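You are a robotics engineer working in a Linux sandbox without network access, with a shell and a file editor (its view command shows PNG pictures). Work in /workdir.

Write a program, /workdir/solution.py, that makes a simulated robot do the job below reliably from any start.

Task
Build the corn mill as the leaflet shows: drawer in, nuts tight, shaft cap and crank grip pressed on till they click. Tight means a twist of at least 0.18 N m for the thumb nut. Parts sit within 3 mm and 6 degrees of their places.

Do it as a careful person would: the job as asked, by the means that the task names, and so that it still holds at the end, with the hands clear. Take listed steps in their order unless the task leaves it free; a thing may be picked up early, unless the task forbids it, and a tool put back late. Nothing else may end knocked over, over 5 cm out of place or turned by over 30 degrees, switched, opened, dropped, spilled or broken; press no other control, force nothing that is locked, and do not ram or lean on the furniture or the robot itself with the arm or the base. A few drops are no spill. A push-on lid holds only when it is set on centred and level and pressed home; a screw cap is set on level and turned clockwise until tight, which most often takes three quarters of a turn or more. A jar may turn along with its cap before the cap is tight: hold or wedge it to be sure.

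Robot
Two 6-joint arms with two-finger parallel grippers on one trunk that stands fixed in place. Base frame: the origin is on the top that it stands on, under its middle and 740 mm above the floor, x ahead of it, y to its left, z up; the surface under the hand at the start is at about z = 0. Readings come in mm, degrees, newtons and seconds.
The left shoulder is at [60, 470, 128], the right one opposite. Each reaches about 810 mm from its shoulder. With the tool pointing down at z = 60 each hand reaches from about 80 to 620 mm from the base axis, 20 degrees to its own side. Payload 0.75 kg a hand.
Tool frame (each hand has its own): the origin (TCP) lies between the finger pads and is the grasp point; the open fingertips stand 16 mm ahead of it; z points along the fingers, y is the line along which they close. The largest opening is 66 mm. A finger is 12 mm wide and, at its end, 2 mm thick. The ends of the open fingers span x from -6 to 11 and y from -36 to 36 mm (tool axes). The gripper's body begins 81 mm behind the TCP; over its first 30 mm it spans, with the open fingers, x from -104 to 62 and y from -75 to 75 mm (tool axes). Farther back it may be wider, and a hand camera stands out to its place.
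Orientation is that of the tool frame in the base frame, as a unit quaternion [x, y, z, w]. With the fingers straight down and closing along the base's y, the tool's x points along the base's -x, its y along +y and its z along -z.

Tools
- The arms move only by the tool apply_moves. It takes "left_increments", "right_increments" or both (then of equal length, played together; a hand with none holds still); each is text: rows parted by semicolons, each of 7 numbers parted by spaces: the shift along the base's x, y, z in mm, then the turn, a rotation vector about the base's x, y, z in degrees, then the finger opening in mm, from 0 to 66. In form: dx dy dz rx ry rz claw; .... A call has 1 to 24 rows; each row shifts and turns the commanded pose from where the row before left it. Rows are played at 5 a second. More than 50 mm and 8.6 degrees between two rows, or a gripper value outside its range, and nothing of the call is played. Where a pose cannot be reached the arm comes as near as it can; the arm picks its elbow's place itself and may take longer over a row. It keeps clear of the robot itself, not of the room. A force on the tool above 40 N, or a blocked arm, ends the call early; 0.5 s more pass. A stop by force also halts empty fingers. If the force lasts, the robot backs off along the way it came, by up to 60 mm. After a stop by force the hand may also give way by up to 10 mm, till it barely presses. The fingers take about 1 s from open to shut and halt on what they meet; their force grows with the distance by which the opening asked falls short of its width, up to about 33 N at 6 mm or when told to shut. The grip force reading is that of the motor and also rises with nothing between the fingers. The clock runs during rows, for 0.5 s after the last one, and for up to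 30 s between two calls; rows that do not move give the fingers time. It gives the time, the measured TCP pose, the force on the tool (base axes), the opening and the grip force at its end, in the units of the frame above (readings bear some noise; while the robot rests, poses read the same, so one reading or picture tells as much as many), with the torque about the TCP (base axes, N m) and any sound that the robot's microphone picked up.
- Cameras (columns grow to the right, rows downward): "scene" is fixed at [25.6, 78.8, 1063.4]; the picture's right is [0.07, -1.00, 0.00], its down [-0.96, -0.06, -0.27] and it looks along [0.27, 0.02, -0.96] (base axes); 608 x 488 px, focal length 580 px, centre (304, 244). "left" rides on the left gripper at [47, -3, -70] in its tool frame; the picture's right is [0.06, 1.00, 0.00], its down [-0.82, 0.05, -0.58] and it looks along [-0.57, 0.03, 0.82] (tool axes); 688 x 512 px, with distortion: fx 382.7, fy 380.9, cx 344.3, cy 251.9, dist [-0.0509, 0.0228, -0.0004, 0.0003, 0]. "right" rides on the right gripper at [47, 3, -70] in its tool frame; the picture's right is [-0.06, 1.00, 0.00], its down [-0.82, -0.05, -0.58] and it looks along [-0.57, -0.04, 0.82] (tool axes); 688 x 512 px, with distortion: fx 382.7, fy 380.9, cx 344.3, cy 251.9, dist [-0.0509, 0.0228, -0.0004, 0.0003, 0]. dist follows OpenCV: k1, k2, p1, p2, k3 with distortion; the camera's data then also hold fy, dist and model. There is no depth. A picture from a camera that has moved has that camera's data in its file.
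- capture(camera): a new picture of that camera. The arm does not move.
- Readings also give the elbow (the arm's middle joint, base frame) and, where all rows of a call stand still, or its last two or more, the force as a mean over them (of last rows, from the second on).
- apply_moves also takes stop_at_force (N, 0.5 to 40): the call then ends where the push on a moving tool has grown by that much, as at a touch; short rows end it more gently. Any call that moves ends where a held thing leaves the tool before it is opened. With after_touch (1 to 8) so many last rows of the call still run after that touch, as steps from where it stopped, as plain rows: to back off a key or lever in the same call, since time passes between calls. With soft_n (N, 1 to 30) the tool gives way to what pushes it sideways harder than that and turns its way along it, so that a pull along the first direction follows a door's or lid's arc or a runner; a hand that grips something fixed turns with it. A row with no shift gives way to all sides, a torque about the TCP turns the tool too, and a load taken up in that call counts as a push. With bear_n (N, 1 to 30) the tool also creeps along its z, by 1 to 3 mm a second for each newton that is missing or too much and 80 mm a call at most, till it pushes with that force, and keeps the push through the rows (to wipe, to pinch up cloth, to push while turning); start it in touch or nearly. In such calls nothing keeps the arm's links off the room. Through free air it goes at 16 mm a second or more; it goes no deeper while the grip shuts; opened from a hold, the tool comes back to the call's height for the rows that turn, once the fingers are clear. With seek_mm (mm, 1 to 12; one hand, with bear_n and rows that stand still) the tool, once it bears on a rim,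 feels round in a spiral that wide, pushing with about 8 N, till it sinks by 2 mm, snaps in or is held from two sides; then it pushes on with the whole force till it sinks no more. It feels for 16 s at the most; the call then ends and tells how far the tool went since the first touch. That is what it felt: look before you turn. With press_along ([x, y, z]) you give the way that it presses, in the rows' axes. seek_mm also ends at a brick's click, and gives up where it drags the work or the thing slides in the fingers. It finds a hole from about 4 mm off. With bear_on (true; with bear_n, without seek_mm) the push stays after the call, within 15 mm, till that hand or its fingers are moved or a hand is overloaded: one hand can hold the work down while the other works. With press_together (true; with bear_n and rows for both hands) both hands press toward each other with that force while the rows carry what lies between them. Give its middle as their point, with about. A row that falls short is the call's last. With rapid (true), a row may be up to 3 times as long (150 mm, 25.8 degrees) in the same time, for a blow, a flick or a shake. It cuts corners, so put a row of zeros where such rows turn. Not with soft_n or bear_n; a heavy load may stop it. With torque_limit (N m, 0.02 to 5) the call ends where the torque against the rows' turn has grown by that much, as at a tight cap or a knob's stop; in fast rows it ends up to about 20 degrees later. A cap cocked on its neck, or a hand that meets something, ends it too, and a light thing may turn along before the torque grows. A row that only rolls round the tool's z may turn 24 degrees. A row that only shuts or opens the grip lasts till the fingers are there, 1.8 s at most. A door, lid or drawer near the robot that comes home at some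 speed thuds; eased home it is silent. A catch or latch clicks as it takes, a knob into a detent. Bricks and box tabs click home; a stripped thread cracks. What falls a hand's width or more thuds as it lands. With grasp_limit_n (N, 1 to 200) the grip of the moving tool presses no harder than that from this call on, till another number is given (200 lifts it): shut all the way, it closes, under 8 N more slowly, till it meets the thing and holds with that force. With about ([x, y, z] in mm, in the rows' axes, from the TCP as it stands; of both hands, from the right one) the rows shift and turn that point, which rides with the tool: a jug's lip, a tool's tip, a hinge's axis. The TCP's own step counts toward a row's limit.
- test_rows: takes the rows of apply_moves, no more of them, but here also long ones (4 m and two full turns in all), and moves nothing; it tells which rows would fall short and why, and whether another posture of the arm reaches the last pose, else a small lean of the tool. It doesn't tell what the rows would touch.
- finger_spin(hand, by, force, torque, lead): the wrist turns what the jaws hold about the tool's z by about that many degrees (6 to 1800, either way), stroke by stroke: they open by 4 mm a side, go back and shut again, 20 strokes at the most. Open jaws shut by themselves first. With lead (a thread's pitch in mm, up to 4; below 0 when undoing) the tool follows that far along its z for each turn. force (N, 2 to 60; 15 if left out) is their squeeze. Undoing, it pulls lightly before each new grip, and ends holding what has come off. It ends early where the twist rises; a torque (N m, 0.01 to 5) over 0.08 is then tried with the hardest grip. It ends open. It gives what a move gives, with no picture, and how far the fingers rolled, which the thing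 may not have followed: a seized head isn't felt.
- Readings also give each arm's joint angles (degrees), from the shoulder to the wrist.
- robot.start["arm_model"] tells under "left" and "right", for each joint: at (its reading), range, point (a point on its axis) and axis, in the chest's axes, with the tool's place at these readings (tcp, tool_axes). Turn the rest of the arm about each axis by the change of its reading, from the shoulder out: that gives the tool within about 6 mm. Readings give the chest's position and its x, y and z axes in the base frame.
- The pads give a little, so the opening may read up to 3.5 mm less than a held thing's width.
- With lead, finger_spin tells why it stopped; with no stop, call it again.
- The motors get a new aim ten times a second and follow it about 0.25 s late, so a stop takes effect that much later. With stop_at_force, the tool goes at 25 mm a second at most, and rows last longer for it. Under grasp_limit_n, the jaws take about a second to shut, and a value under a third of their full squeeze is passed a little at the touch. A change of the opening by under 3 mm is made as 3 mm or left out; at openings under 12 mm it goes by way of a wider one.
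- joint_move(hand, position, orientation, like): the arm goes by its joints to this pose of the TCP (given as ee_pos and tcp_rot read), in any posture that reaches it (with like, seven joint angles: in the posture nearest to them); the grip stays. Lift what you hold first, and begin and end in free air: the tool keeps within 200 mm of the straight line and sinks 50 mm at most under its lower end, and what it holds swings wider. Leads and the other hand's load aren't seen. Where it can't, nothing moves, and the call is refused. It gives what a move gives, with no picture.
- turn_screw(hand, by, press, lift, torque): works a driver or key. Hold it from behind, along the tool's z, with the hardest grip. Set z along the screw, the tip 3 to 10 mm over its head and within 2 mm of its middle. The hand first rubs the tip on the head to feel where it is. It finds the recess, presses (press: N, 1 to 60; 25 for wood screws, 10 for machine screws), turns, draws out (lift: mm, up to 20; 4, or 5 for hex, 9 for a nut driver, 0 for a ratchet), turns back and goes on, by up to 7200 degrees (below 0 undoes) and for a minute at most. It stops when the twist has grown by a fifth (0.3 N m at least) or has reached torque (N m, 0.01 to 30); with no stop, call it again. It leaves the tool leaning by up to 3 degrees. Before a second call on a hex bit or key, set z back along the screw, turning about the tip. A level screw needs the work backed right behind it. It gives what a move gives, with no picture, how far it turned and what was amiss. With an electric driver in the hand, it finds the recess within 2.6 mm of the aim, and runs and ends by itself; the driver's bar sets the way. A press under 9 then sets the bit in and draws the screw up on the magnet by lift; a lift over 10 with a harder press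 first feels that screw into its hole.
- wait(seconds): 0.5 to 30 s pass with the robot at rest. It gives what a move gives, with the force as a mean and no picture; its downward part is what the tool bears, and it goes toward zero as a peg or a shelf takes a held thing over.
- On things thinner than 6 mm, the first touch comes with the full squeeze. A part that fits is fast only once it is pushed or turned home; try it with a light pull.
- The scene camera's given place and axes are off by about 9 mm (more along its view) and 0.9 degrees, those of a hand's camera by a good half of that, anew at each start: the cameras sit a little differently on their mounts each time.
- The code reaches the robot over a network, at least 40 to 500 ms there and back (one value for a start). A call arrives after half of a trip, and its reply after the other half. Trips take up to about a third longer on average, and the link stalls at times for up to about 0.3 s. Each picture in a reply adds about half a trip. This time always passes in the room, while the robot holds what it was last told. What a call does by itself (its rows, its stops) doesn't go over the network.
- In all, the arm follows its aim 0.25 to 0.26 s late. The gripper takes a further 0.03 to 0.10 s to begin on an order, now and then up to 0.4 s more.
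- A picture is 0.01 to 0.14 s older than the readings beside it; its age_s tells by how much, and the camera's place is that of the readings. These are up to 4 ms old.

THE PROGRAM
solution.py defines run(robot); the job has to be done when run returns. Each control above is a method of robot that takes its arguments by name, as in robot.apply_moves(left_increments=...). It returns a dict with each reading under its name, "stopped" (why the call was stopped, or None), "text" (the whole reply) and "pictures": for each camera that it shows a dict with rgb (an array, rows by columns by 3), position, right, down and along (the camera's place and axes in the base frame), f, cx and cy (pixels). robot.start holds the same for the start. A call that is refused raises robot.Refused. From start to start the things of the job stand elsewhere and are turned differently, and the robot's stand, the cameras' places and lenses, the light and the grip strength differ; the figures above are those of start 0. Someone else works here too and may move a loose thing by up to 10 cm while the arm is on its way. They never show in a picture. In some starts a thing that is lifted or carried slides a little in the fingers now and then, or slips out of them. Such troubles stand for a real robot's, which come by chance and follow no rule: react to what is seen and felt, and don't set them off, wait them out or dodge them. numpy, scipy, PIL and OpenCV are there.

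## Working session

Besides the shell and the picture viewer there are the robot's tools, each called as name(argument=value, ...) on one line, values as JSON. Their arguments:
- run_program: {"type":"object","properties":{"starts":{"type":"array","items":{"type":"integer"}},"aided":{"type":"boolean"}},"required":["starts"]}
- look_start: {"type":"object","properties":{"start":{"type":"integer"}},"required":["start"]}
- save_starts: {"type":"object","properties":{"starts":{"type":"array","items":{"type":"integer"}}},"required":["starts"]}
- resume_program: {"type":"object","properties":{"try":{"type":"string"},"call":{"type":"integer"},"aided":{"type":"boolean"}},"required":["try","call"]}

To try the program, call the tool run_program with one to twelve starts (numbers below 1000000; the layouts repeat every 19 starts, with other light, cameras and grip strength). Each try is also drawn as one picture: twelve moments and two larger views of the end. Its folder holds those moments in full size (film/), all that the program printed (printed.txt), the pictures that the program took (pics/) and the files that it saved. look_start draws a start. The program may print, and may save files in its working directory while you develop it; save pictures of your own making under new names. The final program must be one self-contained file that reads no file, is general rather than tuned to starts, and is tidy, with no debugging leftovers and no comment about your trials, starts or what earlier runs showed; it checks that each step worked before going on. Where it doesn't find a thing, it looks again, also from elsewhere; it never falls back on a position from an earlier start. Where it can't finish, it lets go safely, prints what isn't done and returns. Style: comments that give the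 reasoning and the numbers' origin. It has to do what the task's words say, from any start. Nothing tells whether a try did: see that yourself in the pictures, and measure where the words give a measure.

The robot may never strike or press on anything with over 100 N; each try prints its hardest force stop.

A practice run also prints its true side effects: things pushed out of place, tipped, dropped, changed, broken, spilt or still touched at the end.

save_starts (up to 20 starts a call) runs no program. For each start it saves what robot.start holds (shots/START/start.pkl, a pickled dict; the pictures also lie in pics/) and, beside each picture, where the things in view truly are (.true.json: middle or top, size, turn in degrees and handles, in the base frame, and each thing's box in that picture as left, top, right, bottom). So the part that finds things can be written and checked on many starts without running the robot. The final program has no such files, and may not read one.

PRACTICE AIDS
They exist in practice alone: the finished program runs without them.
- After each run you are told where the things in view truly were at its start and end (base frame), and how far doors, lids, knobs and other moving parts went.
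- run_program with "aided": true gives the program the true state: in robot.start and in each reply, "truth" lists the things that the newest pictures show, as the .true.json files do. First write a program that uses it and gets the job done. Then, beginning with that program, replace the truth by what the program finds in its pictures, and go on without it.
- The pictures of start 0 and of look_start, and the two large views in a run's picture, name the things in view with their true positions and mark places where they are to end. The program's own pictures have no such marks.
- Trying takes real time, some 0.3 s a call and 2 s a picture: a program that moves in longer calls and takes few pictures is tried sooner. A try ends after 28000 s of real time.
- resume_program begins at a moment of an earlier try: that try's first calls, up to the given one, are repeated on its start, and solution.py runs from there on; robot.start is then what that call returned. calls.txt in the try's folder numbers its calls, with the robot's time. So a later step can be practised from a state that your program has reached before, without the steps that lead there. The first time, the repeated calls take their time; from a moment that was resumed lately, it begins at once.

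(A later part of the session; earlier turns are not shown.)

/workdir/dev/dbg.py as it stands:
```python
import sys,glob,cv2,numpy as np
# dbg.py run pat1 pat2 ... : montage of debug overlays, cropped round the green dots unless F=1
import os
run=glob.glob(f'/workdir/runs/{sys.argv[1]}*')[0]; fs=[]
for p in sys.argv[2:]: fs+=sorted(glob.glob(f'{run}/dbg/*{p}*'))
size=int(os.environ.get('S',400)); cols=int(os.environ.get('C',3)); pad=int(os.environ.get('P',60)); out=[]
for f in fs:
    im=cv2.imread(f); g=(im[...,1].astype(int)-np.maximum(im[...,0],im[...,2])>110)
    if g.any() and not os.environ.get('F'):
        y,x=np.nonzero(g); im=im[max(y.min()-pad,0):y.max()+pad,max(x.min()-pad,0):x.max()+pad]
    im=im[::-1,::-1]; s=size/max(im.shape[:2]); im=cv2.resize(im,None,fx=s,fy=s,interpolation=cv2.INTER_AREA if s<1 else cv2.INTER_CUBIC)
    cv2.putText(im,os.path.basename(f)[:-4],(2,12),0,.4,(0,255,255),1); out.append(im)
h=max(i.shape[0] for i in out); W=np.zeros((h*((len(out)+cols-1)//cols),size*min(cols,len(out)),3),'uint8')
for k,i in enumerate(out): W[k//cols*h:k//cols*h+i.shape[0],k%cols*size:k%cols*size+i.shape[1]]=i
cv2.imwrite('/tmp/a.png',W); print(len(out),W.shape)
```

run_program(starts=[63,64,65,66,67,68,69,70,71,72])

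```text
start 63: the program ran to its end; ended at 1684 s after 965 calls; force stops 0; side effects: none; picture: runs/030_start63/film.png
truly, at the start (base frame, mm): mill body middle [317.0, 130.0, 92.0], turned -77.0 degrees; meal drawer middle [379.0, 430.0, 29.0], turned -90.0 degrees; burr spring middle [210.0, -130.0, 11.0], turned -90.0 degrees; burr shaft middle [420.0, -130.0, 67.0], turned -90.0 degrees; ring burr middle [420.0, -192.0, 24.0], turned -90.0 degrees; hopper middle [235.0, 435.0, 36.0], turned -90.0 degrees; brass pillar middle [295.0, -65.0, 43.0], turned -90.0 degrees; brass pillar middle [355.0, -65.0, 43.0], turned -90.0 degrees; mill bridge middle [370.0, 320.0, 10.0], turned -90.0 degrees; shaft collar middle [420.0, -65.0, 15.0], turned -90.0 degrees; crank middle [313.0, -196.0, 16.0], turned -90.0 degrees; thumb nut middle [275.0, -130.0, 12.0], turned -90.0 degrees; thumb nut middle [340.0, -130.0, 12.0], turned -90.0 degrees; crank grip middle [220.0, -65.0, 23.0], turned -90.0 degrees; shaft cap middle [225.0, 330.0, 13.0], turned -90.0 degrees; mill burr tray middle [320.0, -130.0, 10.0], turned -90.0 degrees
truly, at the end (base frame, mm): mill body middle [267.0, 156.0, 92.0], turned -89.0 degrees; meal drawer middle [246.0, 155.0, 38.0], turned -89.0 degrees; burr shaft middle [263.0, 156.0, 153.0], turned -27.0 degrees; hopper middle [264.0, 155.0, 118.0], turned 81.0 degrees; brass pillar middle [263.0, 214.0, 115.0], turned -67.0 degrees; brass pillar middle [265.0, 98.0, 115.0], turned 114.0 degrees; mill bridge middle [263.0, 156.0, 160.0], turned -180.0 degrees; shaft collar middle [263.0, 156.0, 177.0], turned -44.0 degrees; crank middle [245.0, 122.0, 199.0], turned -27.0 degrees; thumb nut middle [263.0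, 214.0, 174.0], turned -68.0 degrees; thumb nut middle [264.0, 98.0, 174.0], turned 109.0 degrees; crank grip middle [226.0, 85.0, 211.0], turned 16.0 degrees; shaft cap middle [262.0, 155.0, 215.0], turned -116.0 degrees; mill drawer tray middle [320.0, 390.0, 6.0], turned -90.0 degrees; dishcloth middle [272.0, -471.0, 18.0], its own corners [[263.0, -383.0, 3.0], [205.0, -506.0, 1.0], [315.0, -566.0, 1.0], [358.0, -357.0, 1.0]], 29% lying open; mill burr tray middle [319.0, -131.0, 10.0], turned -90.0 degrees
done

start 64: the program ran to its end; ended at 1832 s after 1220 calls; force stops 0; side effects: none; picture: runs/030_start64/film.png
truly, at the start (base frame, mm): mill body middle [336.0, 54.0, 92.0], turned -145.0 degrees; meal drawer middle [420.0, 333.0, 29.0], turned -87.0 degrees; burr spring middle [260.0, -227.0, 11.0], turned -90.0 degrees; burr shaft middle [470.0, -226.0, 67.0], turned -90.0 degrees; ring burr middle [471.0, -288.0, 24.0], turned -90.0 degrees; brass pillar middle [345.0, -162.0, 43.0], turned -90.0 degrees; brass pillar middle [405.0, -161.0, 43.0], turned -90.0 degrees; mill bridge middle [417.0, 223.0, 10.0], turned -87.0 degrees; shaft collar middle [470.0, -161.0, 15.0], turned -90.0 degrees; crank middle [363.0, -293.0, 16.0], turned -90.0 degrees; thumb nut middle [325.0, -227.0, 12.0], turned -90.0 degrees; thumb nut middle [390.0, -226.0, 12.0], turned -90.0 degrees; crank grip middle [270.0, -162.0, 23.0], turned -90.0 degrees; shaft cap middle [272.0, 224.0, 13.0], turned -87.0 degrees; mill burr tray middle [370.0, -226.0, 10.0], turned -90.0 degrees; dishcloth middle [323.0, -570.0, 18.0], its own corners [[313.0, -483.0, 3.0], [255.0, -606.0, 1.0], [365.0, -666.0, 1.0], [408.0, -456.0, 1.0]], 29% lying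 open
truly, at the end (base frame, mm): mill body middle [110.0, 107.0, 92.0], turned -140.0 degrees; meal drawer middle [95.0, 122.0, 38.0], turned -140.0 degrees; ring burr middle [107.0, 109.0, 96.0], turned -82.0 degrees; hopper middle [108.0, 109.0, 118.0], turned 89.0 degrees; brass pillar middle [153.0, 147.0, 115.0], turned -140.0 degrees; brass pillar middle [63.0, 72.0, 115.0], turned 40.0 degrees; mill bridge middle [107.0, 110.0, 160.0], turned 129.0 degrees; shaft collar middle [107.0, 109.0, 177.0], turned -77.0 degrees; crank middle [70.0, 101.0, 199.0], turned -78.0 degrees; thumb nut middle [153.0, 146.0, 174.0], turned -156.0 degrees; thumb nut middle [63.0, 72.0, 174.0], turned 26.0 degrees; crank grip middle [29.0, 92.0, 211.0], turned -4.0 degrees; shaft cap middle [106.0, 109.0, 215.0], turned -118.0 degrees; mill drawer tray middle [363.0, 290.0, 6.0], turned -87.0 degrees; mill burr tray middle [370.0, -227.0, 10.0], turned -90.0 degrees; dishcloth middle [323.0, -570.0, 18.0], its own corners [[313.0, -483.0, 3.0], [255.0, -606.0, 1.0], [365.0, -666.0, 1.0], [408.0, -456.0, 1.0]], 29% lying open
done

start 65: the program ran to its end; ended at 1831 s after 1265 calls; force stops 3, the hardest at 40 N; side effects: none; picture: runs/030_start65/film.png
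truly, at the start (base frame, mm): mill body middle [307.0, 10.0, 92.0], turned -123.0 degrees; meal drawer middle [429.0, 330.0, 29.0], turned -90.0 degrees; burr spring middle [258.0, -229.0, 11.0], turned -93.0 degrees; burr shaft middle [468.0, -238.0, 67.0], turned -93.0 degrees; ring burr middle [465.0, -300.0, 24.0], turned -93.0 degrees; hopper middle [144.0, 311.0, 32.0], turned -148.0 degrees; brass pillar middle [346.0, -168.0, 43.0], turned -93.0 degrees; brass pillar middle [406.0, -171.0, 43.0], turned -93.0 degrees; mill bridge middle [420.0, 220.0, 10.0], turned -90.0 degrees; shaft collar middle [471.0, -174.0, 15.0], turned -93.0 degrees; crank middle [357.0, -299.0, 16.0], turned -93.0 degrees; thumb nut middle [323.0, -232.0, 12.0], turned -93.0 degrees; thumb nut middle [388.0, -235.0, 12.0], turned -93.0 degrees; crank grip middle [271.0, -164.0, 23.0], turned -93.0 degrees; shaft cap middle [275.0, 230.0, 13.0], turned -90.0 degrees; mill burr tray middle [368.0, -234.0, 10.0], turned -93.0 degrees
truly, at the end (base frame, mm): mill body middle [133.0, 110.0, 92.0], turned -127.0 degrees; meal drawer middle [116.0, 121.0, 38.0], turned -127.0 degrees; burr shaft middle [130.0, 111.0, 153.0], turned -65.0 degrees; hopper middle [132.0, 111.0, 118.0], turned 12.0 degrees; brass pillar middle [166.0, 158.0, 115.0], turned -148.0 degrees; brass pillar middle [96.0, 65.0, 115.0], turned 32.0 degrees; mill bridge middle [131.0, 111.0, 160.0], turned 143.0 degrees; shaft collar middle [130.0, 111.0, 177.0], turned -123.0 degrees; crank middle [95.0, 95.0, 199.0], turned -65.0 degrees; thumb nut middle [96.0, 65.0, 174.0], turned 35.0 degrees; crank grip middle [58.0, 78.0, 211.0], turned -11.0 degrees; shaft cap middle [129.0, 110.0, 215.0], turned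 -122.0 degrees; mill drawer tray middle [370.0, 290.0, 6.0], turned -90.0 degrees; mill burr tray middle [368.0, -234.0, 10.0], turned -93.0 degrees; dishcloth middle [323.0, -570.0, 18.0], its own corners [[313.0, -483.0, 3.0], [255.0, -606.0, 1.0], [365.0, -666.0, 1.0], [408.0, -456.0, 1.0]], 29% lying open; corn mill leaflet middle [627.0, 310.0, 133.0], turned -90.0 degrees
done

start 66: the program ran to its end; ended at 1526 s after 1078 calls; force stops 0; side effects: none; picture: runs/030_start66/film.png
truly, at the start (base frame, mm): mill body middle [355.0, 48.0, 92.0], turned -132.0 degrees; meal drawer middle [379.0, 380.0, 29.0], turned -90.0 degrees; burr spring middle [210.0, -180.0, 11.0], turned -90.0 degrees; burr shaft middle [420.0, -180.0, 67.0], turned -90.0 degrees; ring burr middle [420.0, -242.0, 24.0], turned -90.0 degrees; hopper middle [140.0, 321.0, 32.0], turned -29.0 degrees; brass pillar middle [295.0, -115.0, 43.0], turned -90.0 degrees; brass pillar middle [355.0, -115.0, 43.0], turned -90.0 degrees; mill bridge middle [370.0, 270.0, 10.0], turned -90.0 degrees; shaft collar middle [420.0, -115.0, 15.0], turned -90.0 degrees; crank middle [313.0, -246.0, 16.0], turned -90.0 degrees; thumb nut middle [275.0, -180.0, 12.0], turned -90.0 degrees; thumb nut middle [340.0, -180.0, 12.0], turned -90.0 degrees; crank grip middle [220.0, -115.0, 23.0], turned -90.0 degrees; shaft cap middle [225.0, 280.0, 13.0], turned -90.0 degrees; mill burr tray middle [320.0, -180.0, 10.0], turned -90.0 degrees
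truly, at the end (base frame, mm): mill body middle [104.0, 97.0, 92.0], turned -141.0 degrees; meal drawer middle [90.0, 113.0, 38.0], turned -141.0 degrees; burr shaft middle [101.0, 100.0, 153.0], turned -80.0 degrees; ring burr middle [101.0, 100.0, 96.0], turned -101.0 degrees; hopper middle [102.0, 101.0, 118.0], turned 130.0 degrees; brass pillar middle [147.0, 137.0, 115.0], turned -164.0 degrees; brass pillar middle [56.0, 63.0, 115.0], turned 16.0 degrees; mill bridge middle [102.0, 100.0, 160.0], turned 129.0 degrees; shaft collar middle [101.0, 100.0, 177.0], turned -95.0 degrees; crank middle [63.0, 94.0, 199.0], turned -80.0 degrees; thumb nut middle [147.0, 136.0, 174.0], turned 151.0 degrees; thumb nut middle [57.0, 63.0, 174.0], turned 10.0 degrees; crank grip middle [22.0, 87.0, 211.0], turned -22.0 degrees; shaft cap middle [100.0, 100.0, 215.0], turned -124.0 degrees; mill drawer tray middle [320.0, 340.0, 6.0], turned -90.0 degrees; dishcloth middle [273.0, -520.0, 18.0], its own corners [[263.0, -433.0, 3.0], [205.0, -556.0, 1.0], [315.0, -616.0, 1.0], [358.0, -406.0, 1.0]], 29% lying open
done

start 67: the program ran to its end; ended at 1914 s after 1329 calls; force stops 7, the hardest at 40 N; side effects: none; picture: runs/030_start67/film.png
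truly, at the start (base frame, mm): mill body middle [349.0, -6.0, 92.0], turned 83.0 degrees; meal drawer middle [369.0, 333.0, 29.0], turned -87.0 degrees; burr spring middle [210.0, -230.0, 11.0], turned -90.0 degrees; burr shaft middle [420.0, -230.0, 67.0], turned -90.0 degrees; ring burr middle [420.0, -292.0, 24.0], turned -90.0 degrees; hopper middle [216.0, 327.0, 36.0], turned 146.0 degrees; brass pillar middle [295.0, -165.0, 43.0], turned -90.0 degrees; brass pillar middle [355.0, -165.0, 43.0], turned -90.0 degrees; mill bridge middle [366.0, 223.0, 10.0], turned -87.0 degrees; shaft collar middle [420.0, -165.0, 15.0], turned -90.0 degrees; crank middle [313.0, -296.0, 16.0], turned -90.0 degrees; thumb nut middle [275.0, -230.0, 12.0], turned -90.0 degrees; thumb nut middle [340.0, -230.0, 12.0], turned -90.0 degrees; crank grip middle [220.0, -165.0, 23.0], turned -90.0 degrees; shaft cap middle [220.0, 224.0, 13.0], turned -87.0 degrees; mill burr tray middle [320.0, -230.0, 10.0], turned -90.0 degrees
truly, at the end (base frame, mm): mill body middle [127.0, 99.0, 92.0], turned 148.0 degrees; meal drawer middle [137.0, 117.0, 38.0], turned 148.0 degrees; burr shaft middle [129.0, 102.0, 153.0], turned -90.0 degrees; hopper middle [128.0, 101.0, 118.0], turned -53.0 degrees; brass pillar middle [178.0, 70.0, 115.0], turned 125.0 degrees; brass pillar middle [79.0, 131.0, 115.0], turned -53.0 degrees; mill bridge middle [129.0, 101.0, 160.0], turned -121.0 degrees; shaft collar middle [129.0, 102.0, 177.0], turned -31.0 degrees; crank middle [110.0, 135.0, 199.0], turned -150.0 degrees; thumb nut middle [178.0, 71.0, 174.0], turned 101.0 degrees; thumb nut middle [79.0, 131.0, 174.0], turned -44.0 degrees; crank grip middle [89.0, 171.0, 211.0], turned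 -92.0 degrees; shaft cap middle [129.0, 103.0, 215.0], turned -101.0 degrees; mill drawer tray middle [312.0, 290.0, 6.0], turned -87.0 degrees; mill burr tray middle [320.0, -231.0, 10.0], turned -90.0 degrees; dishcloth middle [273.0, -570.0, 18.0], its own corners [[263.0, -483.0, 3.0], [205.0, -606.0, 1.0], [315.0, -666.0, 1.0], [358.0, -456.0, 1.0]], 29% lying open
done

start 68: the program ran to its end; ended at 1551 s after 1112 calls; force stops 0; side effects: none; picture: runs/030_start68/film.png
truly, at the start (base frame, mm): mill body middle [376.0, 150.0, 92.0], turned -122.0 degrees; meal drawer middle [430.0, 430.0, 29.0], turned -90.0 degrees; burr spring middle [260.0, -130.0, 11.0], turned -90.0 degrees; burr shaft middle [470.0, -130.0, 67.0], turned -90.0 degrees; ring burr middle [470.0, -192.0, 24.0], turned -90.0 degrees; hopper middle [267.0, 528.0, 32.0], turned -26.0 degrees; brass pillar middle [345.0, -65.0, 43.0], turned -90.0 degrees; brass pillar middle [405.0, -65.0, 43.0], turned -90.0 degrees; mill bridge middle [420.0, 320.0, 10.0], turned -90.0 degrees; shaft collar middle [470.0, -65.0, 15.0], turned -90.0 degrees; crank middle [363.0, -196.0, 16.0], turned -90.0 degrees; thumb nut middle [325.0, -130.0, 12.0], turned -90.0 degrees; thumb nut middle [390.0, -130.0, 12.0], turned -90.0 degrees; crank grip middle [270.0, -65.0, 23.0], turned -90.0 degrees; shaft cap middle [275.0, 330.0, 13.0], turned -90.0 degrees; mill burr tray middle [370.0, -130.0, 10.0], turned -90.0 degrees
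truly, at the end (base frame, mm): mill body middle [237.0, 142.0, 92.0], turned -128.0 degrees; meal drawer middle [221.0, 155.0, 38.0], turned -128.0 degrees; burr shaft middle [234.0, 144.0, 153.0], turned -5.0 degrees; hopper middle [234.0, 145.0, 118.0], turned 72.0 degrees; brass pillar middle [271.0, 190.0, 115.0], turned -105.0 degrees; brass pillar middle [199.0, 98.0, 115.0], turned 77.0 degrees; mill bridge middle [234.0, 145.0, 160.0], turned 142.0 degrees; shaft collar middle [234.0, 145.0, 177.0], turned -51.0 degrees; crank middle [199.0, 128.0, 199.0], turned -65.0 degrees; thumb nut middle [199.0, 98.0, 174.0], turned 49.0 degrees; crank grip middle [162.0, 111.0, 211.0], turned 55.0 degrees; shaft cap middle [233.0, 144.0, 215.0], turned -124.0 degrees; dishcloth middle [322.0, -471.0, 18.0], its own corners [[313.0, -383.0, 3.0], [255.0, -506.0, 1.0], [365.0, -566.0, 1.0], [408.0, -357.0, 1.0]], 29% lying open; mill drawer tray middle [370.0, 390.0, 6.0], turned -90.0 degrees; mill burr tray middle [369.0, -131.0, 10.0], turned -90.0 degrees; corn mill leaflet middle [632.0, 407.0, 133.0], turned -90.0 degrees
done

start 69: the program ran to its end; ended at 820 s after 438 calls; force stops 0; side effects: none; picture: runs/030_start69/film.png
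truly, at the start (base frame, mm): mill body middle [368.0, 143.0, 92.0], turned 175.0 degrees; meal drawer middle [429.0, 430.0, 29.0], turned -90.0 degrees; burr spring middle [265.0, -145.0, 11.0], turned -86.0 degrees; burr shaft middle [475.0, -131.0, 67.0], turned -86.0 degrees; ring burr middle [479.0, -193.0, 24.0], turned -86.0 degrees; hopper middle [285.0, 435.0, 36.0], turned -90.0 degrees; brass pillar middle [346.0, -75.0, 43.0], turned -86.0 degrees; brass pillar middle [405.0, -71.0, 43.0], turned -86.0 degrees; mill bridge middle [420.0, 320.0, 10.0], turned -90.0 degrees; shaft collar middle [470.0, -66.0, 15.0], turned -86.0 degrees; crank middle [372.0, -204.0, 16.0], turned -86.0 degrees; thumb nut middle [330.0, -141.0, 12.0], turned -86.0 degrees; thumb nut middle [395.0, -136.0, 12.0], turned -86.0 degrees; crank grip middle [271.0, -80.0, 23.0], turned -86.0 degrees; shaft cap middle [275.0, 330.0, 13.0], turned -90.0 degrees; mill burr tray middle [375.0, -138.0, 10.0], turned -86.0 degrees
truly, at the end (base frame, mm): mill body middle [163.0, 96.0, 92.0], turned 174.0 degrees; meal drawer middle [435.0, 431.0, 29.0], turned -100.0 degrees; burr spring middle [265.0, -145.0, 11.0], turned -86.0 degrees; burr shaft middle [475.0, -131.0, 67.0], turned -86.0 degrees; ring burr middle [479.0, -193.0, 24.0], turned -86.0 degrees; hopper middle [346.0, 408.0, 36.0], turned -100.0 degrees; brass pillar middle [346.0, -75.0, 43.0], turned -86.0 degrees; brass pillar middle [405.0, -71.0, 43.0], turned -86.0 degrees; mill bridge middle [420.0, 320.0, 10.0], turned -90.0 degrees; shaft collar middle [470.0, -66.0, 15.0], turned -86.0 degrees; crank middle [372.0, -204.0, 16.0], turned -86.0 degrees; thumb nut middle [330.0, -141.0, 12.0], turned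 -86.0 degrees; thumb nut middle [395.0, -136.0, 12.0], turned -86.0 degrees; crank grip middle [271.0, -80.0, 23.0], turned -86.0 degrees; shaft cap middle [275.0, 330.0, 13.0], turned -90.0 degrees; dishcloth middle [322.0, -471.0, 18.0], its own corners [[313.0, -383.0, 3.0], [255.0, -506.0, 1.0], [365.0, -566.0, 1.0], [408.0, -357.0, 1.0]], 29% lying open
step 1 devlib.Trouble: not found on the table: drawer

start 70: the program ran to its end; ended at 1565 s after 1074 calls; force stops 0; side effects: none; picture: runs/030_start70/film.png
truly, at the start (base frame, mm): mill body middle [402.0, 126.0, 92.0], turned -34.0 degrees; meal drawer middle [429.0, 430.0, 29.0], turned -90.0 degrees; burr spring middle [258.0, -134.0, 11.0], turned -92.0 degrees; burr shaft middle [468.0, -141.0, 67.0], turned -92.0 degrees; ring burr middle [466.0, -203.0, 24.0], turned -92.0 degrees; hopper middle [269.0, 438.0, 36.0], turned 12.0 degrees; brass pillar middle [345.0, -72.0, 43.0], turned -92.0 degrees; brass pillar middle [405.0, -74.0, 43.0], turned -92.0 degrees; mill bridge middle [420.0, 320.0, 10.0], turned -90.0 degrees; shaft collar middle [470.0, -76.0, 15.0], turned -92.0 degrees; crank middle [359.0, -204.0, 16.0], turned -92.0 degrees; thumb nut middle [323.0, -136.0, 12.0], turned -92.0 degrees; thumb nut middle [388.0, -138.0, 12.0], turned -92.0 degrees; crank grip middle [270.0, -70.0, 23.0], turned -92.0 degrees; shaft cap middle [275.0, 330.0, 13.0], turned -90.0 degrees; mill burr tray middle [368.0, -138.0, 10.0], turned -92.0 degrees
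truly, at the end (base frame, mm): mill body middle [266.0, 140.0, 92.0], turned -55.0 degrees; meal drawer middle [249.0, 128.0, 38.0], turned -56.0 degrees; burr shaft middle [264.0, 137.0, 153.0], turned 4.0 degrees; hopper middle [263.0, 139.0, 118.0], turned -148.0 degrees; brass pillar middle [231.0, 186.0, 115.0], turned -34.0 degrees; brass pillar middle [297.0, 91.0, 115.0], turned -178.0 degrees; mill bridge middle [264.0, 138.0, 160.0], turned -145.0 degrees; shaft collar middle [264.0, 137.0, 177.0], turned -10.0 degrees; crank middle [267.0, 99.0, 199.0], turned 4.0 degrees; thumb nut middle [230.0, 186.0, 174.0], turned -32.0 degrees; thumb nut middle [297.0, 90.0, 174.0], turned 135.0 degrees; crank grip middle [270.0, 58.0, 211.0], turned 109.0 degrees; shaft cap middle [264.0, 136.0, 215.0], turned -116.0 degrees; dishcloth middle [323.0, -470.0, 18.0], its own corners [[313.0, -383.0, 3.0], [255.0, -506.0, 1.0], [365.0, -566.0, 1.0], [408.0, -356.0, 1.0]], 29% lying open; mill drawer tray middle [370.0, 390.0, 6.0], turned -90.0 degrees; mill burr tray middle [368.0, -138.0, 10.0], turned -92.0 degrees
done

start 71: the program ran to its end; ended at 1804 s after 1203 calls; force stops 0; side effects: none; picture: runs/030_start71/film.png
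truly, at the start (base frame, mm): mill body middle [435.0, 102.0, 92.0], turned 2.0 degrees; meal drawer middle [429.0, 430.0, 29.0], turned -90.0 degrees; burr spring middle [259.0, -118.0, 11.0], turned -91.0 degrees; burr shaft middle [469.0, -122.0, 67.0], turned -91.0 degrees; ring burr middle [468.0, -184.0, 24.0], turned -91.0 degrees; hopper middle [263.0, 455.0, 36.0], turned 50.0 degrees; brass pillar middle [345.0, -55.0, 43.0], turned -91.0 degrees; brass pillar middle [405.0, -56.0, 43.0], turned -91.0 degrees; mill bridge middle [420.0, 320.0, 10.0], turned -90.0 degrees; shaft collar middle [470.0, -57.0, 15.0], turned -91.0 degrees; crank middle [361.0, -186.0, 16.0], turned -91.0 degrees; thumb nut middle [324.0, -119.0, 12.0], turned -91.0 degrees; thumb nut middle [389.0, -120.0, 12.0], turned -91.0 degrees; crank grip middle [270.0, -54.0, 23.0], turned -91.0 degrees; shaft cap middle [275.0, 330.0, 13.0], turned -90.0 degrees; mill burr tray middle [369.0, -120.0, 10.0], turned -91.0 degrees
truly, at the end (base frame, mm): mill body middle [195.0, 180.0, 92.0], turned -18.0 degrees; meal drawer middle [187.0, 161.0, 38.0], turned -18.0 degrees; hopper middle [195.0, 177.0, 118.0], turned 165.0 degrees; brass pillar middle [139.0, 195.0, 115.0], turned -28.0 degrees; brass pillar middle [249.0, 159.0, 115.0], turned -177.0 degrees; mill bridge middle [195.0, 176.0, 160.0], turned -108.0 degrees; shaft collar middle [195.0, 175.0, 177.0], turned 28.0 degrees; crank middle [221.0, 146.0, 198.0], turned 41.0 degrees; thumb nut middle [139.0, 195.0, 174.0], turned -1.0 degrees; crank grip middle [248.0, 115.0, 210.0], turned 177.0 degrees; shaft cap middle [196.0, 174.0, 215.0], turned -124.0 degrees; dishcloth middle [322.0, -471.0, 18.0], its own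 corners [[313.0, -383.0, 3.0], [255.0, -506.0, 1.0], [365.0, -566.0, 1.0], [408.0, -357.0, 1.0]], 29% lying open; mill drawer tray middle [370.0, 390.0, 6.0], turned -90.0 degrees; mill burr tray middle [369.0, -121.0, 10.0], turned -91.0 degrees; corn mill leaflet middle [631.0, 417.0, 133.0], turned -89.0 degrees
done

start 72: the program ran to its end; ended at 1663 s after 1115 calls; force stops 0; side effects: none; picture: runs/030_start72/film.png
truly, at the start (base frame, mm): mill body middle [351.0, 164.0, 92.0], turned 18.0 degrees; meal drawer middle [429.0, 430.0, 29.0], turned -90.0 degrees; burr spring middle [265.0, -137.0, 11.0], turned -88.0 degrees; burr shaft middle [475.0, -131.0, 67.0], turned -88.0 degrees; ring burr middle [477.0, -193.0, 24.0], turned -88.0 degrees; hopper middle [256.0, 432.0, 36.0], turned -64.0 degrees; brass pillar middle [348.0, -69.0, 43.0], turned -88.0 degrees; brass pillar middle [408.0, -68.0, 43.0], turned -88.0 degrees; mill bridge middle [420.0, 320.0, 10.0], turned -90.0 degrees; shaft collar middle [473.0, -66.0, 15.0], turned -88.0 degrees; crank middle [369.0, -200.0, 16.0], turned -88.0 degrees; thumb nut middle [330.0, -135.0, 12.0], turned -88.0 degrees; thumb nut middle [395.0, -133.0, 12.0], turned -88.0 degrees; crank grip middle [273.0, -72.0, 23.0], turned -88.0 degrees; shaft cap middle [275.0, 330.0, 13.0], turned -90.0 degrees; mill burr tray middle [375.0, -134.0, 10.0], turned -88.0 degrees
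truly, at the end (base frame, mm): mill body middle [139.0, 170.0, 92.0], turned -41.0 degrees; meal drawer middle [124.0, 155.0, 38.0], turned -41.0 degrees; burr shaft middle [136.0, 167.0, 153.0], turned -40.0 degrees; hopper middle [137.0, 167.0, 118.0], turned -8.0 degrees; brass pillar middle [93.0, 206.0, 115.0], turned -18.0 degrees; brass pillar middle [180.0, 130.0, 115.0], turned -173.0 degrees; mill bridge middle [136.0, 167.0, 160.0], turned -131.0 degrees; shaft collar middle [136.0, 167.0, 177.0], turned -24.0 degrees; crank middle [148.0, 130.0, 199.0], turned 20.0 degrees; thumb nut middle [93.0, 205.0, 174.0], turned 93.0 degrees; thumb nut middle [180.0, 129.0, 174.0], turned 168.0 degrees; crank grip middle [163.0, 92.0, 211.0], turned 107.0 degrees; shaft cap middle [135.0, 165.0, 215.0], turned -128.0 degrees; mill drawer tray middle [370.0, 390.0, 6.0], turned -90.0 degrees; dishcloth middle [322.0, -471.0, 18.0], its own corners [[313.0, -383.0, 3.0], [255.0, -506.0, 1.0], [365.0, -566.0, 1.0], [408.0, -357.0, 1.0]], 29% lying open; mill burr tray middle [375.0, -134.0, 10.0], turned -88.0 degrees
done
```

```bash
cd /workdir && for r in runs/030_*; do echo "== $r  $(grep ' crank [01]\.' $r/notes.txt | tail -1 | cut -c1-70)"; grep "TROUBLE\|righting\|EXC\| seat [5-9]\| seat 1[0-9]" $r/notes.txt | cut -c1-150; done; grep -v " mill \|pull" runs/030_start69/notes.txt | cut -c1-150 | sed -n 20,75p
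```

```text
== runs/030_start63  962 crank 0.81 47 -29.62 [69.6 -39.9 210.9]
== runs/030_start64  1217 crank 0.80 51 -28.61 [70.5 -38.3 211.5]
== runs/030_start65  1262 crank 0.80 51 -29.01 [70.2 -38.8 211.2]
76 TROUBLE the mill is not seen after sliding it
424 TROUBLE the pillar is no longer where it was
891 TROUBLE the collar is no longer where it was
1065 TROUBLE the shaft cap does not snap on
1108 TROUBLE the shaft cap does not snap on
1158 TROUBLE the shaft cap does not snap on
== runs/030_start66  1075 crank 0.83 46 -31.22 [68.5 -41.7 211.1]
== runs/030_start67  1326 crank 0.60 31 -29.39 [69.7 -39.3 212.0]
748 TROUBLE the thumb nut slipped out of the left hand
1037 TROUBLE the collar does not go over its pin
== runs/030_start68  1109 crank 0.78 43 -28.54 [70.4 -38.5 211.0]
506 TROUBLE the bridge slipped out of the left hand
== runs/030_start69  
108 TROUBLE the fingers closed to 12.8 mm on the drawer
174 TROUBLE not found on the table: drawer
240 TROUBLE not found on the table: drawer
306 TROUBLE not found on the table: drawer
372 TROUBLE not found on the table: drawer
438 TROUBLE not found on the table: drawer
438 EXC devlib.Trouble: not found on the table: drawer
== runs/030_start70  1070 crank 0.81 57 -30.82 [69.2 -41.0 211.2]
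527 seat 11.64 [0.0 0.0] [0.6 -2.9 14.9]
532 seat 11.63 [1.1 0.5] [1.5 -0.6 17.5]
== runs/030_start71  1149 crank 0.62 45 -30.47 [69.3 -40.7 210.8]
1199 TROUBLE the drawer does not close
== runs/030_start72  1110 crank 0.47 37 -30.57 [69.0 -41.1 211.3]
764 TROUBLE the mill is not where it was
43 detect spring False [34, 263, -150, 0] [-2, 410, -195, 0] [-7, 407, -354, 0]
43 detect hopper False [31, 289, 429, 0] [-28, 301, 427, 0] [-31, 326, 451, 0]
43 detect drawer False [22, 435, 423, 0] [-15, 449, 426, 0] [-19, 432, 433, 0]
43 detect bridge False [41, 423, 312, 0] [40, 423, 312, 0] [-2, 447, 312, 0]
43 detect shaft cap False [33, 278, 323, 0] [-4, 403, 481, 0] [-8, 156, 426, 0]
43 == STATE 0 find the parts 43 t 74.20
43 ## STEP 1 put the drawer in
43 stand [370.1 140.1] [170.1 92.1]
70 turned 0.00
70 stand [230.5 102.4] [166.5 94.4]
94 turned 0.00
94 stand [164.7 93.7]
100 sight drawer 0.56 163 [0.9 1.2 0.1 0.1 0.1 -0.5] 0.87
108 TROUBLE the fingers closed to 12.8 mm on the drawer
113 detect drawer False
117 detect drawer False
121 detect drawer False
125 detect drawer False
129 detect drawer False
133 detect drawer False
137 detect drawer False
142 detect drawer False
146 detect drawer False
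150 detect drawer False
154 detect drawer False
158 detect drawer False
162 detect drawer False
168 detect drawer False
172 detect drawer False
174 detect drawer False
174 TROUBLE not found on the table: drawer
178 detect drawer False
182 detect drawer False
186 detect drawer False
190 detect drawer False
194 detect drawer False
198 detect drawer False
202 detect drawer False
208 detect drawer False
212 detect drawer False
216 detect drawer False
220 detect drawer False
224 detect drawer False
228 detect drawer False
234 detect drawer False
238 detect drawer False
240 detect drawer False
240 TROUBLE not found on the table: drawer
244 detect drawer False
248 detect drawer False
252 detect drawer False
256 detect drawer False
260 detect drawer False
264 detect drawer False
268 detect drawer False
274 detect drawer False
```

View /workdir/runs/030_start69/film.png

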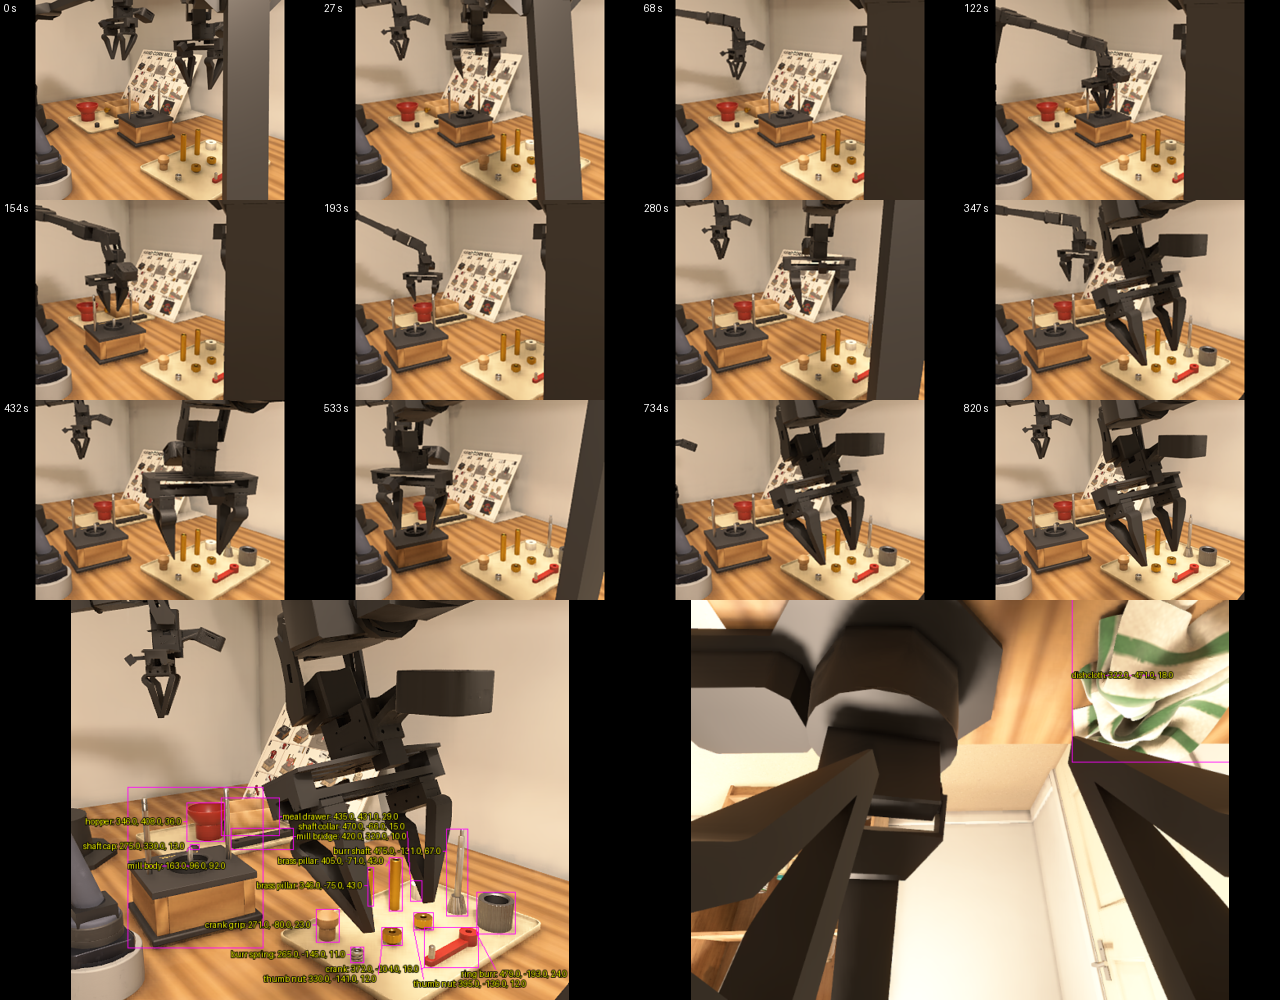

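```bash
cd /workdir && sed -n '/STEP 14/,/STEP 15/p' runs/030_start65/notes.txt | cut -c1-130 | awk '!/ press /||NR%3==0' | head -70
```

```text
1017 sight shaft cap 0.96 45 [-0.2 1.5 0.1 0.0 0.0 0.0] 0.99
1029 mill 0.94 60 [0.0 -0.1 0.1 -0.0 -0.1 -0.0]
1029 held shaft cap 1.00 32 16.80 [0.2 0.0 -0.2 -0.0 0.2 0.0]
1036 over [1.0 1.2 0.5 -0.1 -0.2 0.0]
1041 gate 216.00 [0.0 0.0] 7.54 [0.0 2.0 14.1]
1043 mill 0.92 61 [-0.3 -0.1 0.0 -0.0 -0.0 0.0]
1043 held shaft cap 0.94 30 16.80 [0.1 -0.0 -0.2 -0.0 0.2 -0.0]
1046 over [0.2 -0.1 0.9 -0.3 0.1 -0.0]
1051 gate 216.00 [0.0 0.0] 0.28 [3.7 -11.5 5.2]
1052 seat 0.08 [0.0 0.0] [2.7 -10.3 4.3]
1053 press 3 [-0.0 0.7 1.1] [1.5 -8.3 6.2] None
1056 press 12 [0.3 -2.3 -1.0] [1.4 -2.3 22.2] None
1059 press 21 [0.4 -2.4 -4.5] [1.2 -3.7 33.2] None
1061 stopped stopped in row 2 (left hand): the force on the tool passed its limit at 40 N (the readings are from after the  16.80 
1065 TROUBLE the shaft cap does not snap on
1069 sight shaft cap 1.00 46 [1.9 -0.8 0.2 0.0 0.0 0.0] 0.90
1081 mill 0.93 58 [-0.3 -0.1 0.1 -0.0 -0.0 -0.1]
1081 held shaft cap 1.00 33 16.80 [-0.4 -0.0 -0.5 -0.0 0.1 -0.0]
1086 over [0.6 0.0 -0.2 0.0 0.1 -0.0]
1092 gate 216.00 [0.0 0.0] -1.39 [1.1 -0.5 4.6]
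1093 seat -1.69 [0.0 0.0] [-0.4 1.4 2.6]
1096 press 9 [0.6 -2.1 -0.3] [-0.1 -3.6 18.9] None
1099 press 18 [0.6 -2.8 -5.1] [1.1 -4.6 24.4] None
1102 press 27 [0.7 -3.1 -9.5] [0.3 -3.8 32.0] None
1104 stopped stopped in row 2 (left hand): the force on the tool passed its limit at 40 N (the readings are from after the  16.80 
1108 TROUBLE the shaft cap does not snap on
1112 sight shaft cap 0.98 45 [0.6 -2.8 0.2 0.0 -0.0 0.0] 0.87
1122 mill 0.95 61 [0.4 -0.1 0.2 -0.0 -0.1 0.0]
1122 held shaft cap 0.94 31 16.80 [0.2 0.0 -0.4 -0.0 0.2 0.0]
1123 over [0.1 0.1 -0.1 -0.0 0.2 -0.1]
1128 gate 216.00 [0.0 0.0] 6.69 [0.9 -3.1 19.1]
1130 mill 0.92 61 [0.0 0.0 0.0 -0.0 -0.0 -0.0]
1130 held shaft cap 0.94 31 16.80 [0.1 -0.0 -0.3 0.0 0.2 -0.0]
1137 over [0.4 0.3 -1.5 0.3 0.0 -0.0]
1142 gate 216.00 [0.0 0.0] -0.33 [0.1 -0.6 5.3]
1143 seat -1.12 [0.0 0.0] [0.2 -0.4 2.9]
1145 press 6 [0.4 -2.2 0.4] [1.4 -4.9 15.2] None
1148 press 15 [0.4 -2.8 -1.4] [0.4 -2.2 23.1] None
1151 press 24 [0.6 -3.0 -6.4] [0.9 -6.0 30.7] None
1154 stopped stopped in row 2 (left hand): the force on the tool passed its limit at 40 N (the readings are from after the  16.80 
1158 TROUBLE the shaft cap does not snap on
1162 sight shaft cap 0.97 45 [0.4 -2.6 0.2 0.0 -0.0 0.0] 0.91
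1172 mill 0.97 62 [-0.0 -0.2 -0.0 -0.0 -0.1 0.0]
1172 held shaft cap 1.00 30 16.80 [0.1 0.0 -0.4 -0.0 0.2 -0.0]
1174 over [0.4 -0.3 -0.5 -0.0 -0.0 -0.0]
1179 gate 216.00 [0.0 0.0] -1.51 [0.8 -3.2 10.0]
1180 seat -1.51 [0.0 0.0] [1.2 -4.3 12.2]
1182 press 6 [0.5 -1.1 0.5] [1.1 -6.9 18.2] None
1187 == STATE 14 press the shaft cap on 1187 t 1715.90
```

```bash
cd /workdir && sed -n '/STEP 17/,$p' runs/030_start71/notes.txt | cut -c1-130 | head -40; echo; sed -n '/STEP 12/,/STEP 13/p' runs/030_start67/notes.txt | cut -c1-130 | grep -v over | head -50; grep -B8 -A6 "TROUBLE" runs/030_start72/notes.txt | cut -c1-130
```

```text
1149 ## STEP 17 see that the drawer has stayed in
1153 mill 0.86 186 [1.2 -0.7 0.6 0.1 0.1 -1.0]
1153 drawer gap 2.00 0.55 0.86
1162 push [3.3 -24.5 -2.5]
1168 mill 0.87 184 [1.5 -1.0 0.7 0.0 0.1 -1.0]
1168 drawer gap 2.00 0.54 0.84
1177 push [3.8 -24.4 -4.7]
1183 mill 0.86 186 [0.9 -0.7 0.7 0.0 0.0 -0.9]
1183 drawer gap 2.00 0.57 0.92
1193 push [2.9 -30.6 -6.3]
1199 mill 0.87 186 [0.4 0.2 0.9 0.0 0.1 -1.5]
1199 drawer gap 2.00 0.55 0.84
1199 TROUBLE the drawer does not close
1201 mill 0.87 189 [0.3 0.1 0.3 -0.0 0.1 -1.5]
1201 drawer gap 1.50 0.54 0.84
1201 == STATE 17 see that the drawer has stayed in 1201 t 1795.00

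885 ## STEP 12 set the collar on
889 sight collar 0.65 99 [-3.7 1.1 -0.3 0.0 -0.1 0.0] 0.94
902 held collar 0.75 97 31.80 [-0.7 -0.1 0.1 -0.1 -1.4 -0.0]
907 put 0.02 [1.5 0.9 10.8]
913 sight collar 0.76 102 [-0.1 0.7 -0.2 -0.0 -0.0 -0.0] 0.69
924 mill 0.89 52 [10.5 -1.8 -0.1 -0.0 0.0 3.0]
924 held collar 0.91 102 32.80 [-0.5 0.0 0.3 0.1 0.7 0.0]
932 gate 216.00 [0.0 0.0] 7.40 [1.8 -5.9 18.8]
934 mill 0.98 53 [0.0 -0.4 0.2 -0.0 0.0 -0.0]
934 held collar 0.91 104 32.80 [0.1 0.0 0.2 0.2 1.3 -0.0]
941 gate 216.00 [0.0 0.0] 6.94 [2.2 -4.9 19.4]
943 mill 1.00 51 [-0.1 -0.0 0.0 0.0 0.0 -0.0]
943 held collar 0.88 101 32.80 [0.1 -0.0 0.1 0.1 0.5 -0.0]
949 gate 216.00 [1.1 0.5] 6.94 [0.6 -5.6 21.2]
951 mill 1.00 54 [0.1 0.2 -0.0 0.0 0.0 0.0]
951 held collar 0.89 103 32.80 [0.0 -0.0 -0.0 -0.2 -0.8 0.0]
960 gate 216.00 [-0.5 1.1] 6.77 [0.9 -6.8 19.4]
962 mill 1.00 50 [-0.1 -0.1 -0.0 -0.0 0.0 0.0]
962 held collar 0.88 101 32.80 [-0.0 0.0 -0.1 -0.1 -0.4 0.0]
968 gate 216.00 [-1.1 -0.5] 6.78 [0.2 -5.8 19.3]
970 mill 1.00 51 [-0.3 -0.2 0.2 -0.0 0.0 0.0]
970 held collar 0.88 100 32.80 [0.0 0.0 -0.1 -0.1 -0.0 0.0]
977 gate 216.00 [0.5 -1.1] 6.69 [2.4 -6.1 18.9]
979 mill 1.00 51 [-0.2 -0.1 0.1 -0.0 0.0 0.0]
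979 held collar 0.88 100 32.80 [0.0 0.0 -0.0 -0.1 0.0 0.0]
985 gate 216.00 [1.6 1.8] 6.85 [1.6 -8.1 17.2]
987 mill 1.00 51 [0.3 0.1 -0.1 0.0 0.0 0.0]
987 held collar 0.89 102 32.80 [0.0 0.0 -0.0 -0.1 0.0 0.0]
994 gate 216.00 [-0.7 2.3] 6.78 [1.8 -6.1 18.4]
996 mill 1.00 51 [-0.0 -0.0 0.1 -0.0 -0.0 -0.0]
996 held collar 0.88 101 32.80 [0.0 0.0 -0.0 -0.0 0.2 0.0]
1003 gate 216.00 [-2.3 0.5] 6.89 [1.2 -6.2 18.5]
1005 mill 0.95 54 [-0.1 0.1 0.1 0.0 0.0 0.1]
1005 held collar 0.88 101 32.80 [0.0 0.0 -0.0 -0.0 0.1 0.0]
1012 gate 216.00 [-1.6 -1.8] 6.96 [1.0 -4.2 19.9]
1014 mill 1.00 54 [0.1 -0.1 -0.0 0.0 0.0 -0.0]
1014 held collar 0.87 100 32.80 [0.0 -0.0 -0.0 -0.0 0.1 0.0]
1023 gate 216.00 [0.7 -2.3] 6.96 [1.8 -7.0 16.8]
1025 mill 1.00 51 [0.0 -0.0 0.1 0.0 0.0 0.0]
1025 held collar 0.88 101 32.80 [0.0 0.0 0.0 -0.0 0.1 0.0]
1036 gate 216.00 [2.3 -0.5] 6.68 [2.5 -7.6 16.2]
1041 held collar 0.78 89 32.80 [-0.0 0.1 -0.0 -0.1 -0.0 0.0]
1047 put -0.91 [3.5 -8.5 12.1]
1054 sight collar 0.79 90 [0.1 0.0 -0.1 -0.0 -0.0 0.0] 0.80
1066 mill 1.00 51 [0.2 0.1 0.3 0.0 -0.0 -0.0]
1066 held collar 0.87 99 32.80 [0.1 0.1 0.5 0.0 1.0 -0.0]
1071 gate 216.00 [0.0 0.0] 7.39 [2.1 -7.0 19.7]
1073 mill 0.98 54 [0.0 0.1 -0.0 -0.0 0.0 0.0]
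1073 held collar 0.86 99 32.80 [-0.0 -0.0 0.2 0.0 0.6 -0.0]
1084 gate 216.00 [0.0 0.0] 7.28 [1.4 -3.2 15.4]
741 gate 184.00 [0.0 0.0] 0.10 [-1.7 1.4 5.9]
742 seat -0.09 [0.0 0.0] [0.3 -0.2 3.4]
746 mill 0.90 157 [4.2 3.8 -0.4 -0.0 0.2 2.0]
746 fitted thumb nut 0.93 90 [-0.4 0.1 -0.8 -0.2 0.3 0.0]
751 mill 0.69 123 [-4.7 3.7 -0.4 0.1 -0.1 1.9]
757 aim [3.8 1.5 -0.4 -0.1 -0.4 0.0] [177.1 188.8] 0.65
759 stroke -165.90 False 24.00
764 mill 0.18 25 [25.8 -24.4 -0.0 -0.0 -0.0 2.9]
764 TROUBLE the mill is not where it was
767 spot mill 0.94 184
769 spot mill 0.82 149
769 gold 0.75
771 mill 0.73 155 [-0.4 1.0 -0.1 0.2 0.1 0.1]
773 mill 0.93 174 [-0.3 -0.6 -0.8 0.1 0.1 -0.1]
775 mill 0.90 138 [-1.0 -0.6 -0.1 0.1 -0.1 -0.1]
```

```bash
cd /workdir && sed -n '/^1084/,/STEP 13/p' runs/030_start67/notes.txt | cut -c1-130 | grep -v "over\|held" | head -20; grep -B14 "STEP 12" runs/030_start67/notes.txt | cut -c1-130; ls runs/030_start67/dbg | awk -F_ '$1>=880 && $1<=945'; S=800 C=2 F=1 python3 dev/dbg.py 030_start67 0924_ 0934_
```

```text
1084 gate 216.00 [0.0 0.0] 7.28 [1.4 -3.2 15.4]
1086 mill 1.00 50 [-0.1 0.0 -0.0 0.0 0.0 -0.1]
1094 gate 216.00 [1.1 0.5] 7.00 [1.4 -4.9 18.1]
1096 mill 1.00 51 [-0.1 -0.1 0.2 -0.0 0.0 -0.0]
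1103 gate 216.00 [-0.5 1.1] 6.59 [1.4 -4.1 18.4]
1105 mill 1.00 51 [0.0 0.0 0.0 0.0 0.0 0.1]
1112 gate 216.00 [-1.1 -0.5] 6.01 [1.5 -3.5 20.8]
1114 mill 1.00 53 [0.1 0.1 0.0 0.0 0.0 0.0]
1122 gate 216.00 [0.5 -1.1] 6.10 [2.4 -6.2 19.6]
1124 mill 0.98 51 [-0.0 0.0 -0.1 0.0 0.0 -0.0]
1134 gate 216.00 [1.6 1.8] 6.80 [-0.1 -3.1 16.9]
1136 mill 0.98 51 [0.1 0.0 0.1 -0.0 -0.0 0.1]
1145 gate 216.00 [-0.7 2.3] 6.03 [1.7 -3.7 19.4]
1147 mill 1.00 52 [0.0 0.0 -0.0 0.0 0.0 -0.1]
1159 gate 216.00 [-2.3 0.5] 0.74 [0.1 -0.1 5.0]
1163 seat 0.76 [0.0 0.0] [-3.3 3.2 7.5]
1167 mill 0.91 54 [-0.5 0.2 -0.5 0.0 0.0 -0.0]
1167 fitted collar 0.34 37 [0.0 0.2 -0.3 -0.2 0.4 0.0]
1167 == STATE 12 set the collar on 1167 t 1682.60
1167 ## STEP 13 set the crank on
842 stroke -165.80 False 23.80
847 mill 0.97 161 [3.8 1.5 0.0 0.0 -0.1 2.7]
852 aim [-0.1 -0.3 0.8 -0.1 -0.1 0.0] [122.2 103.4] 147.70
854 stroke -165.80 False 23.80
859 mill 0.97 165 [3.9 2.4 -0.1 0.1 0.0 2.5]
861 aim [-0.0 -0.3 -0.9 -0.1 0.2 -0.0] [122.3 104.3] 147.59
863 stopped stopped in row 12 (left hand): the torque grew by the amount asked; the commanded pose is now the measured one 24.00 [
863 stroke -43.40 True 24.00
868 mill 0.96 160 [3.3 1.8 -0.1 -0.0 0.1 2.9]
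873 aim [0.0 0.5 -1.1 0.1 0.1 -0.0] [121.7 103.7] 148.02
879 tight [5.0 11.0 17.0 25.0 33.0] 23.80
885 mill 0.93 159 [3.6 1.4 -0.1 -0.1 -0.0 2.9]
885 fitted thumb nut 0.94 87 [0.3 -0.1 -0.8 -0.1 -0.1 0.0]
885 == STATE 11 tighten the second nut 885 t 1352.10
885 ## STEP 12 set the collar on
0885_108_mill.jpg
0885_109_fitted_thumb_nut.jpg
0889_110_sight_collar.jpg
0902_111_held_collar.jpg
0913_112_sight_collar.jpg
0924_113_mill.jpg
0924_114_held_collar.jpg
0934_115_mill.jpg
0934_116_held_collar.jpg
0943_117_mill.jpg
0943_118_held_collar.jpg
4 (1190, 1600, 3)
```

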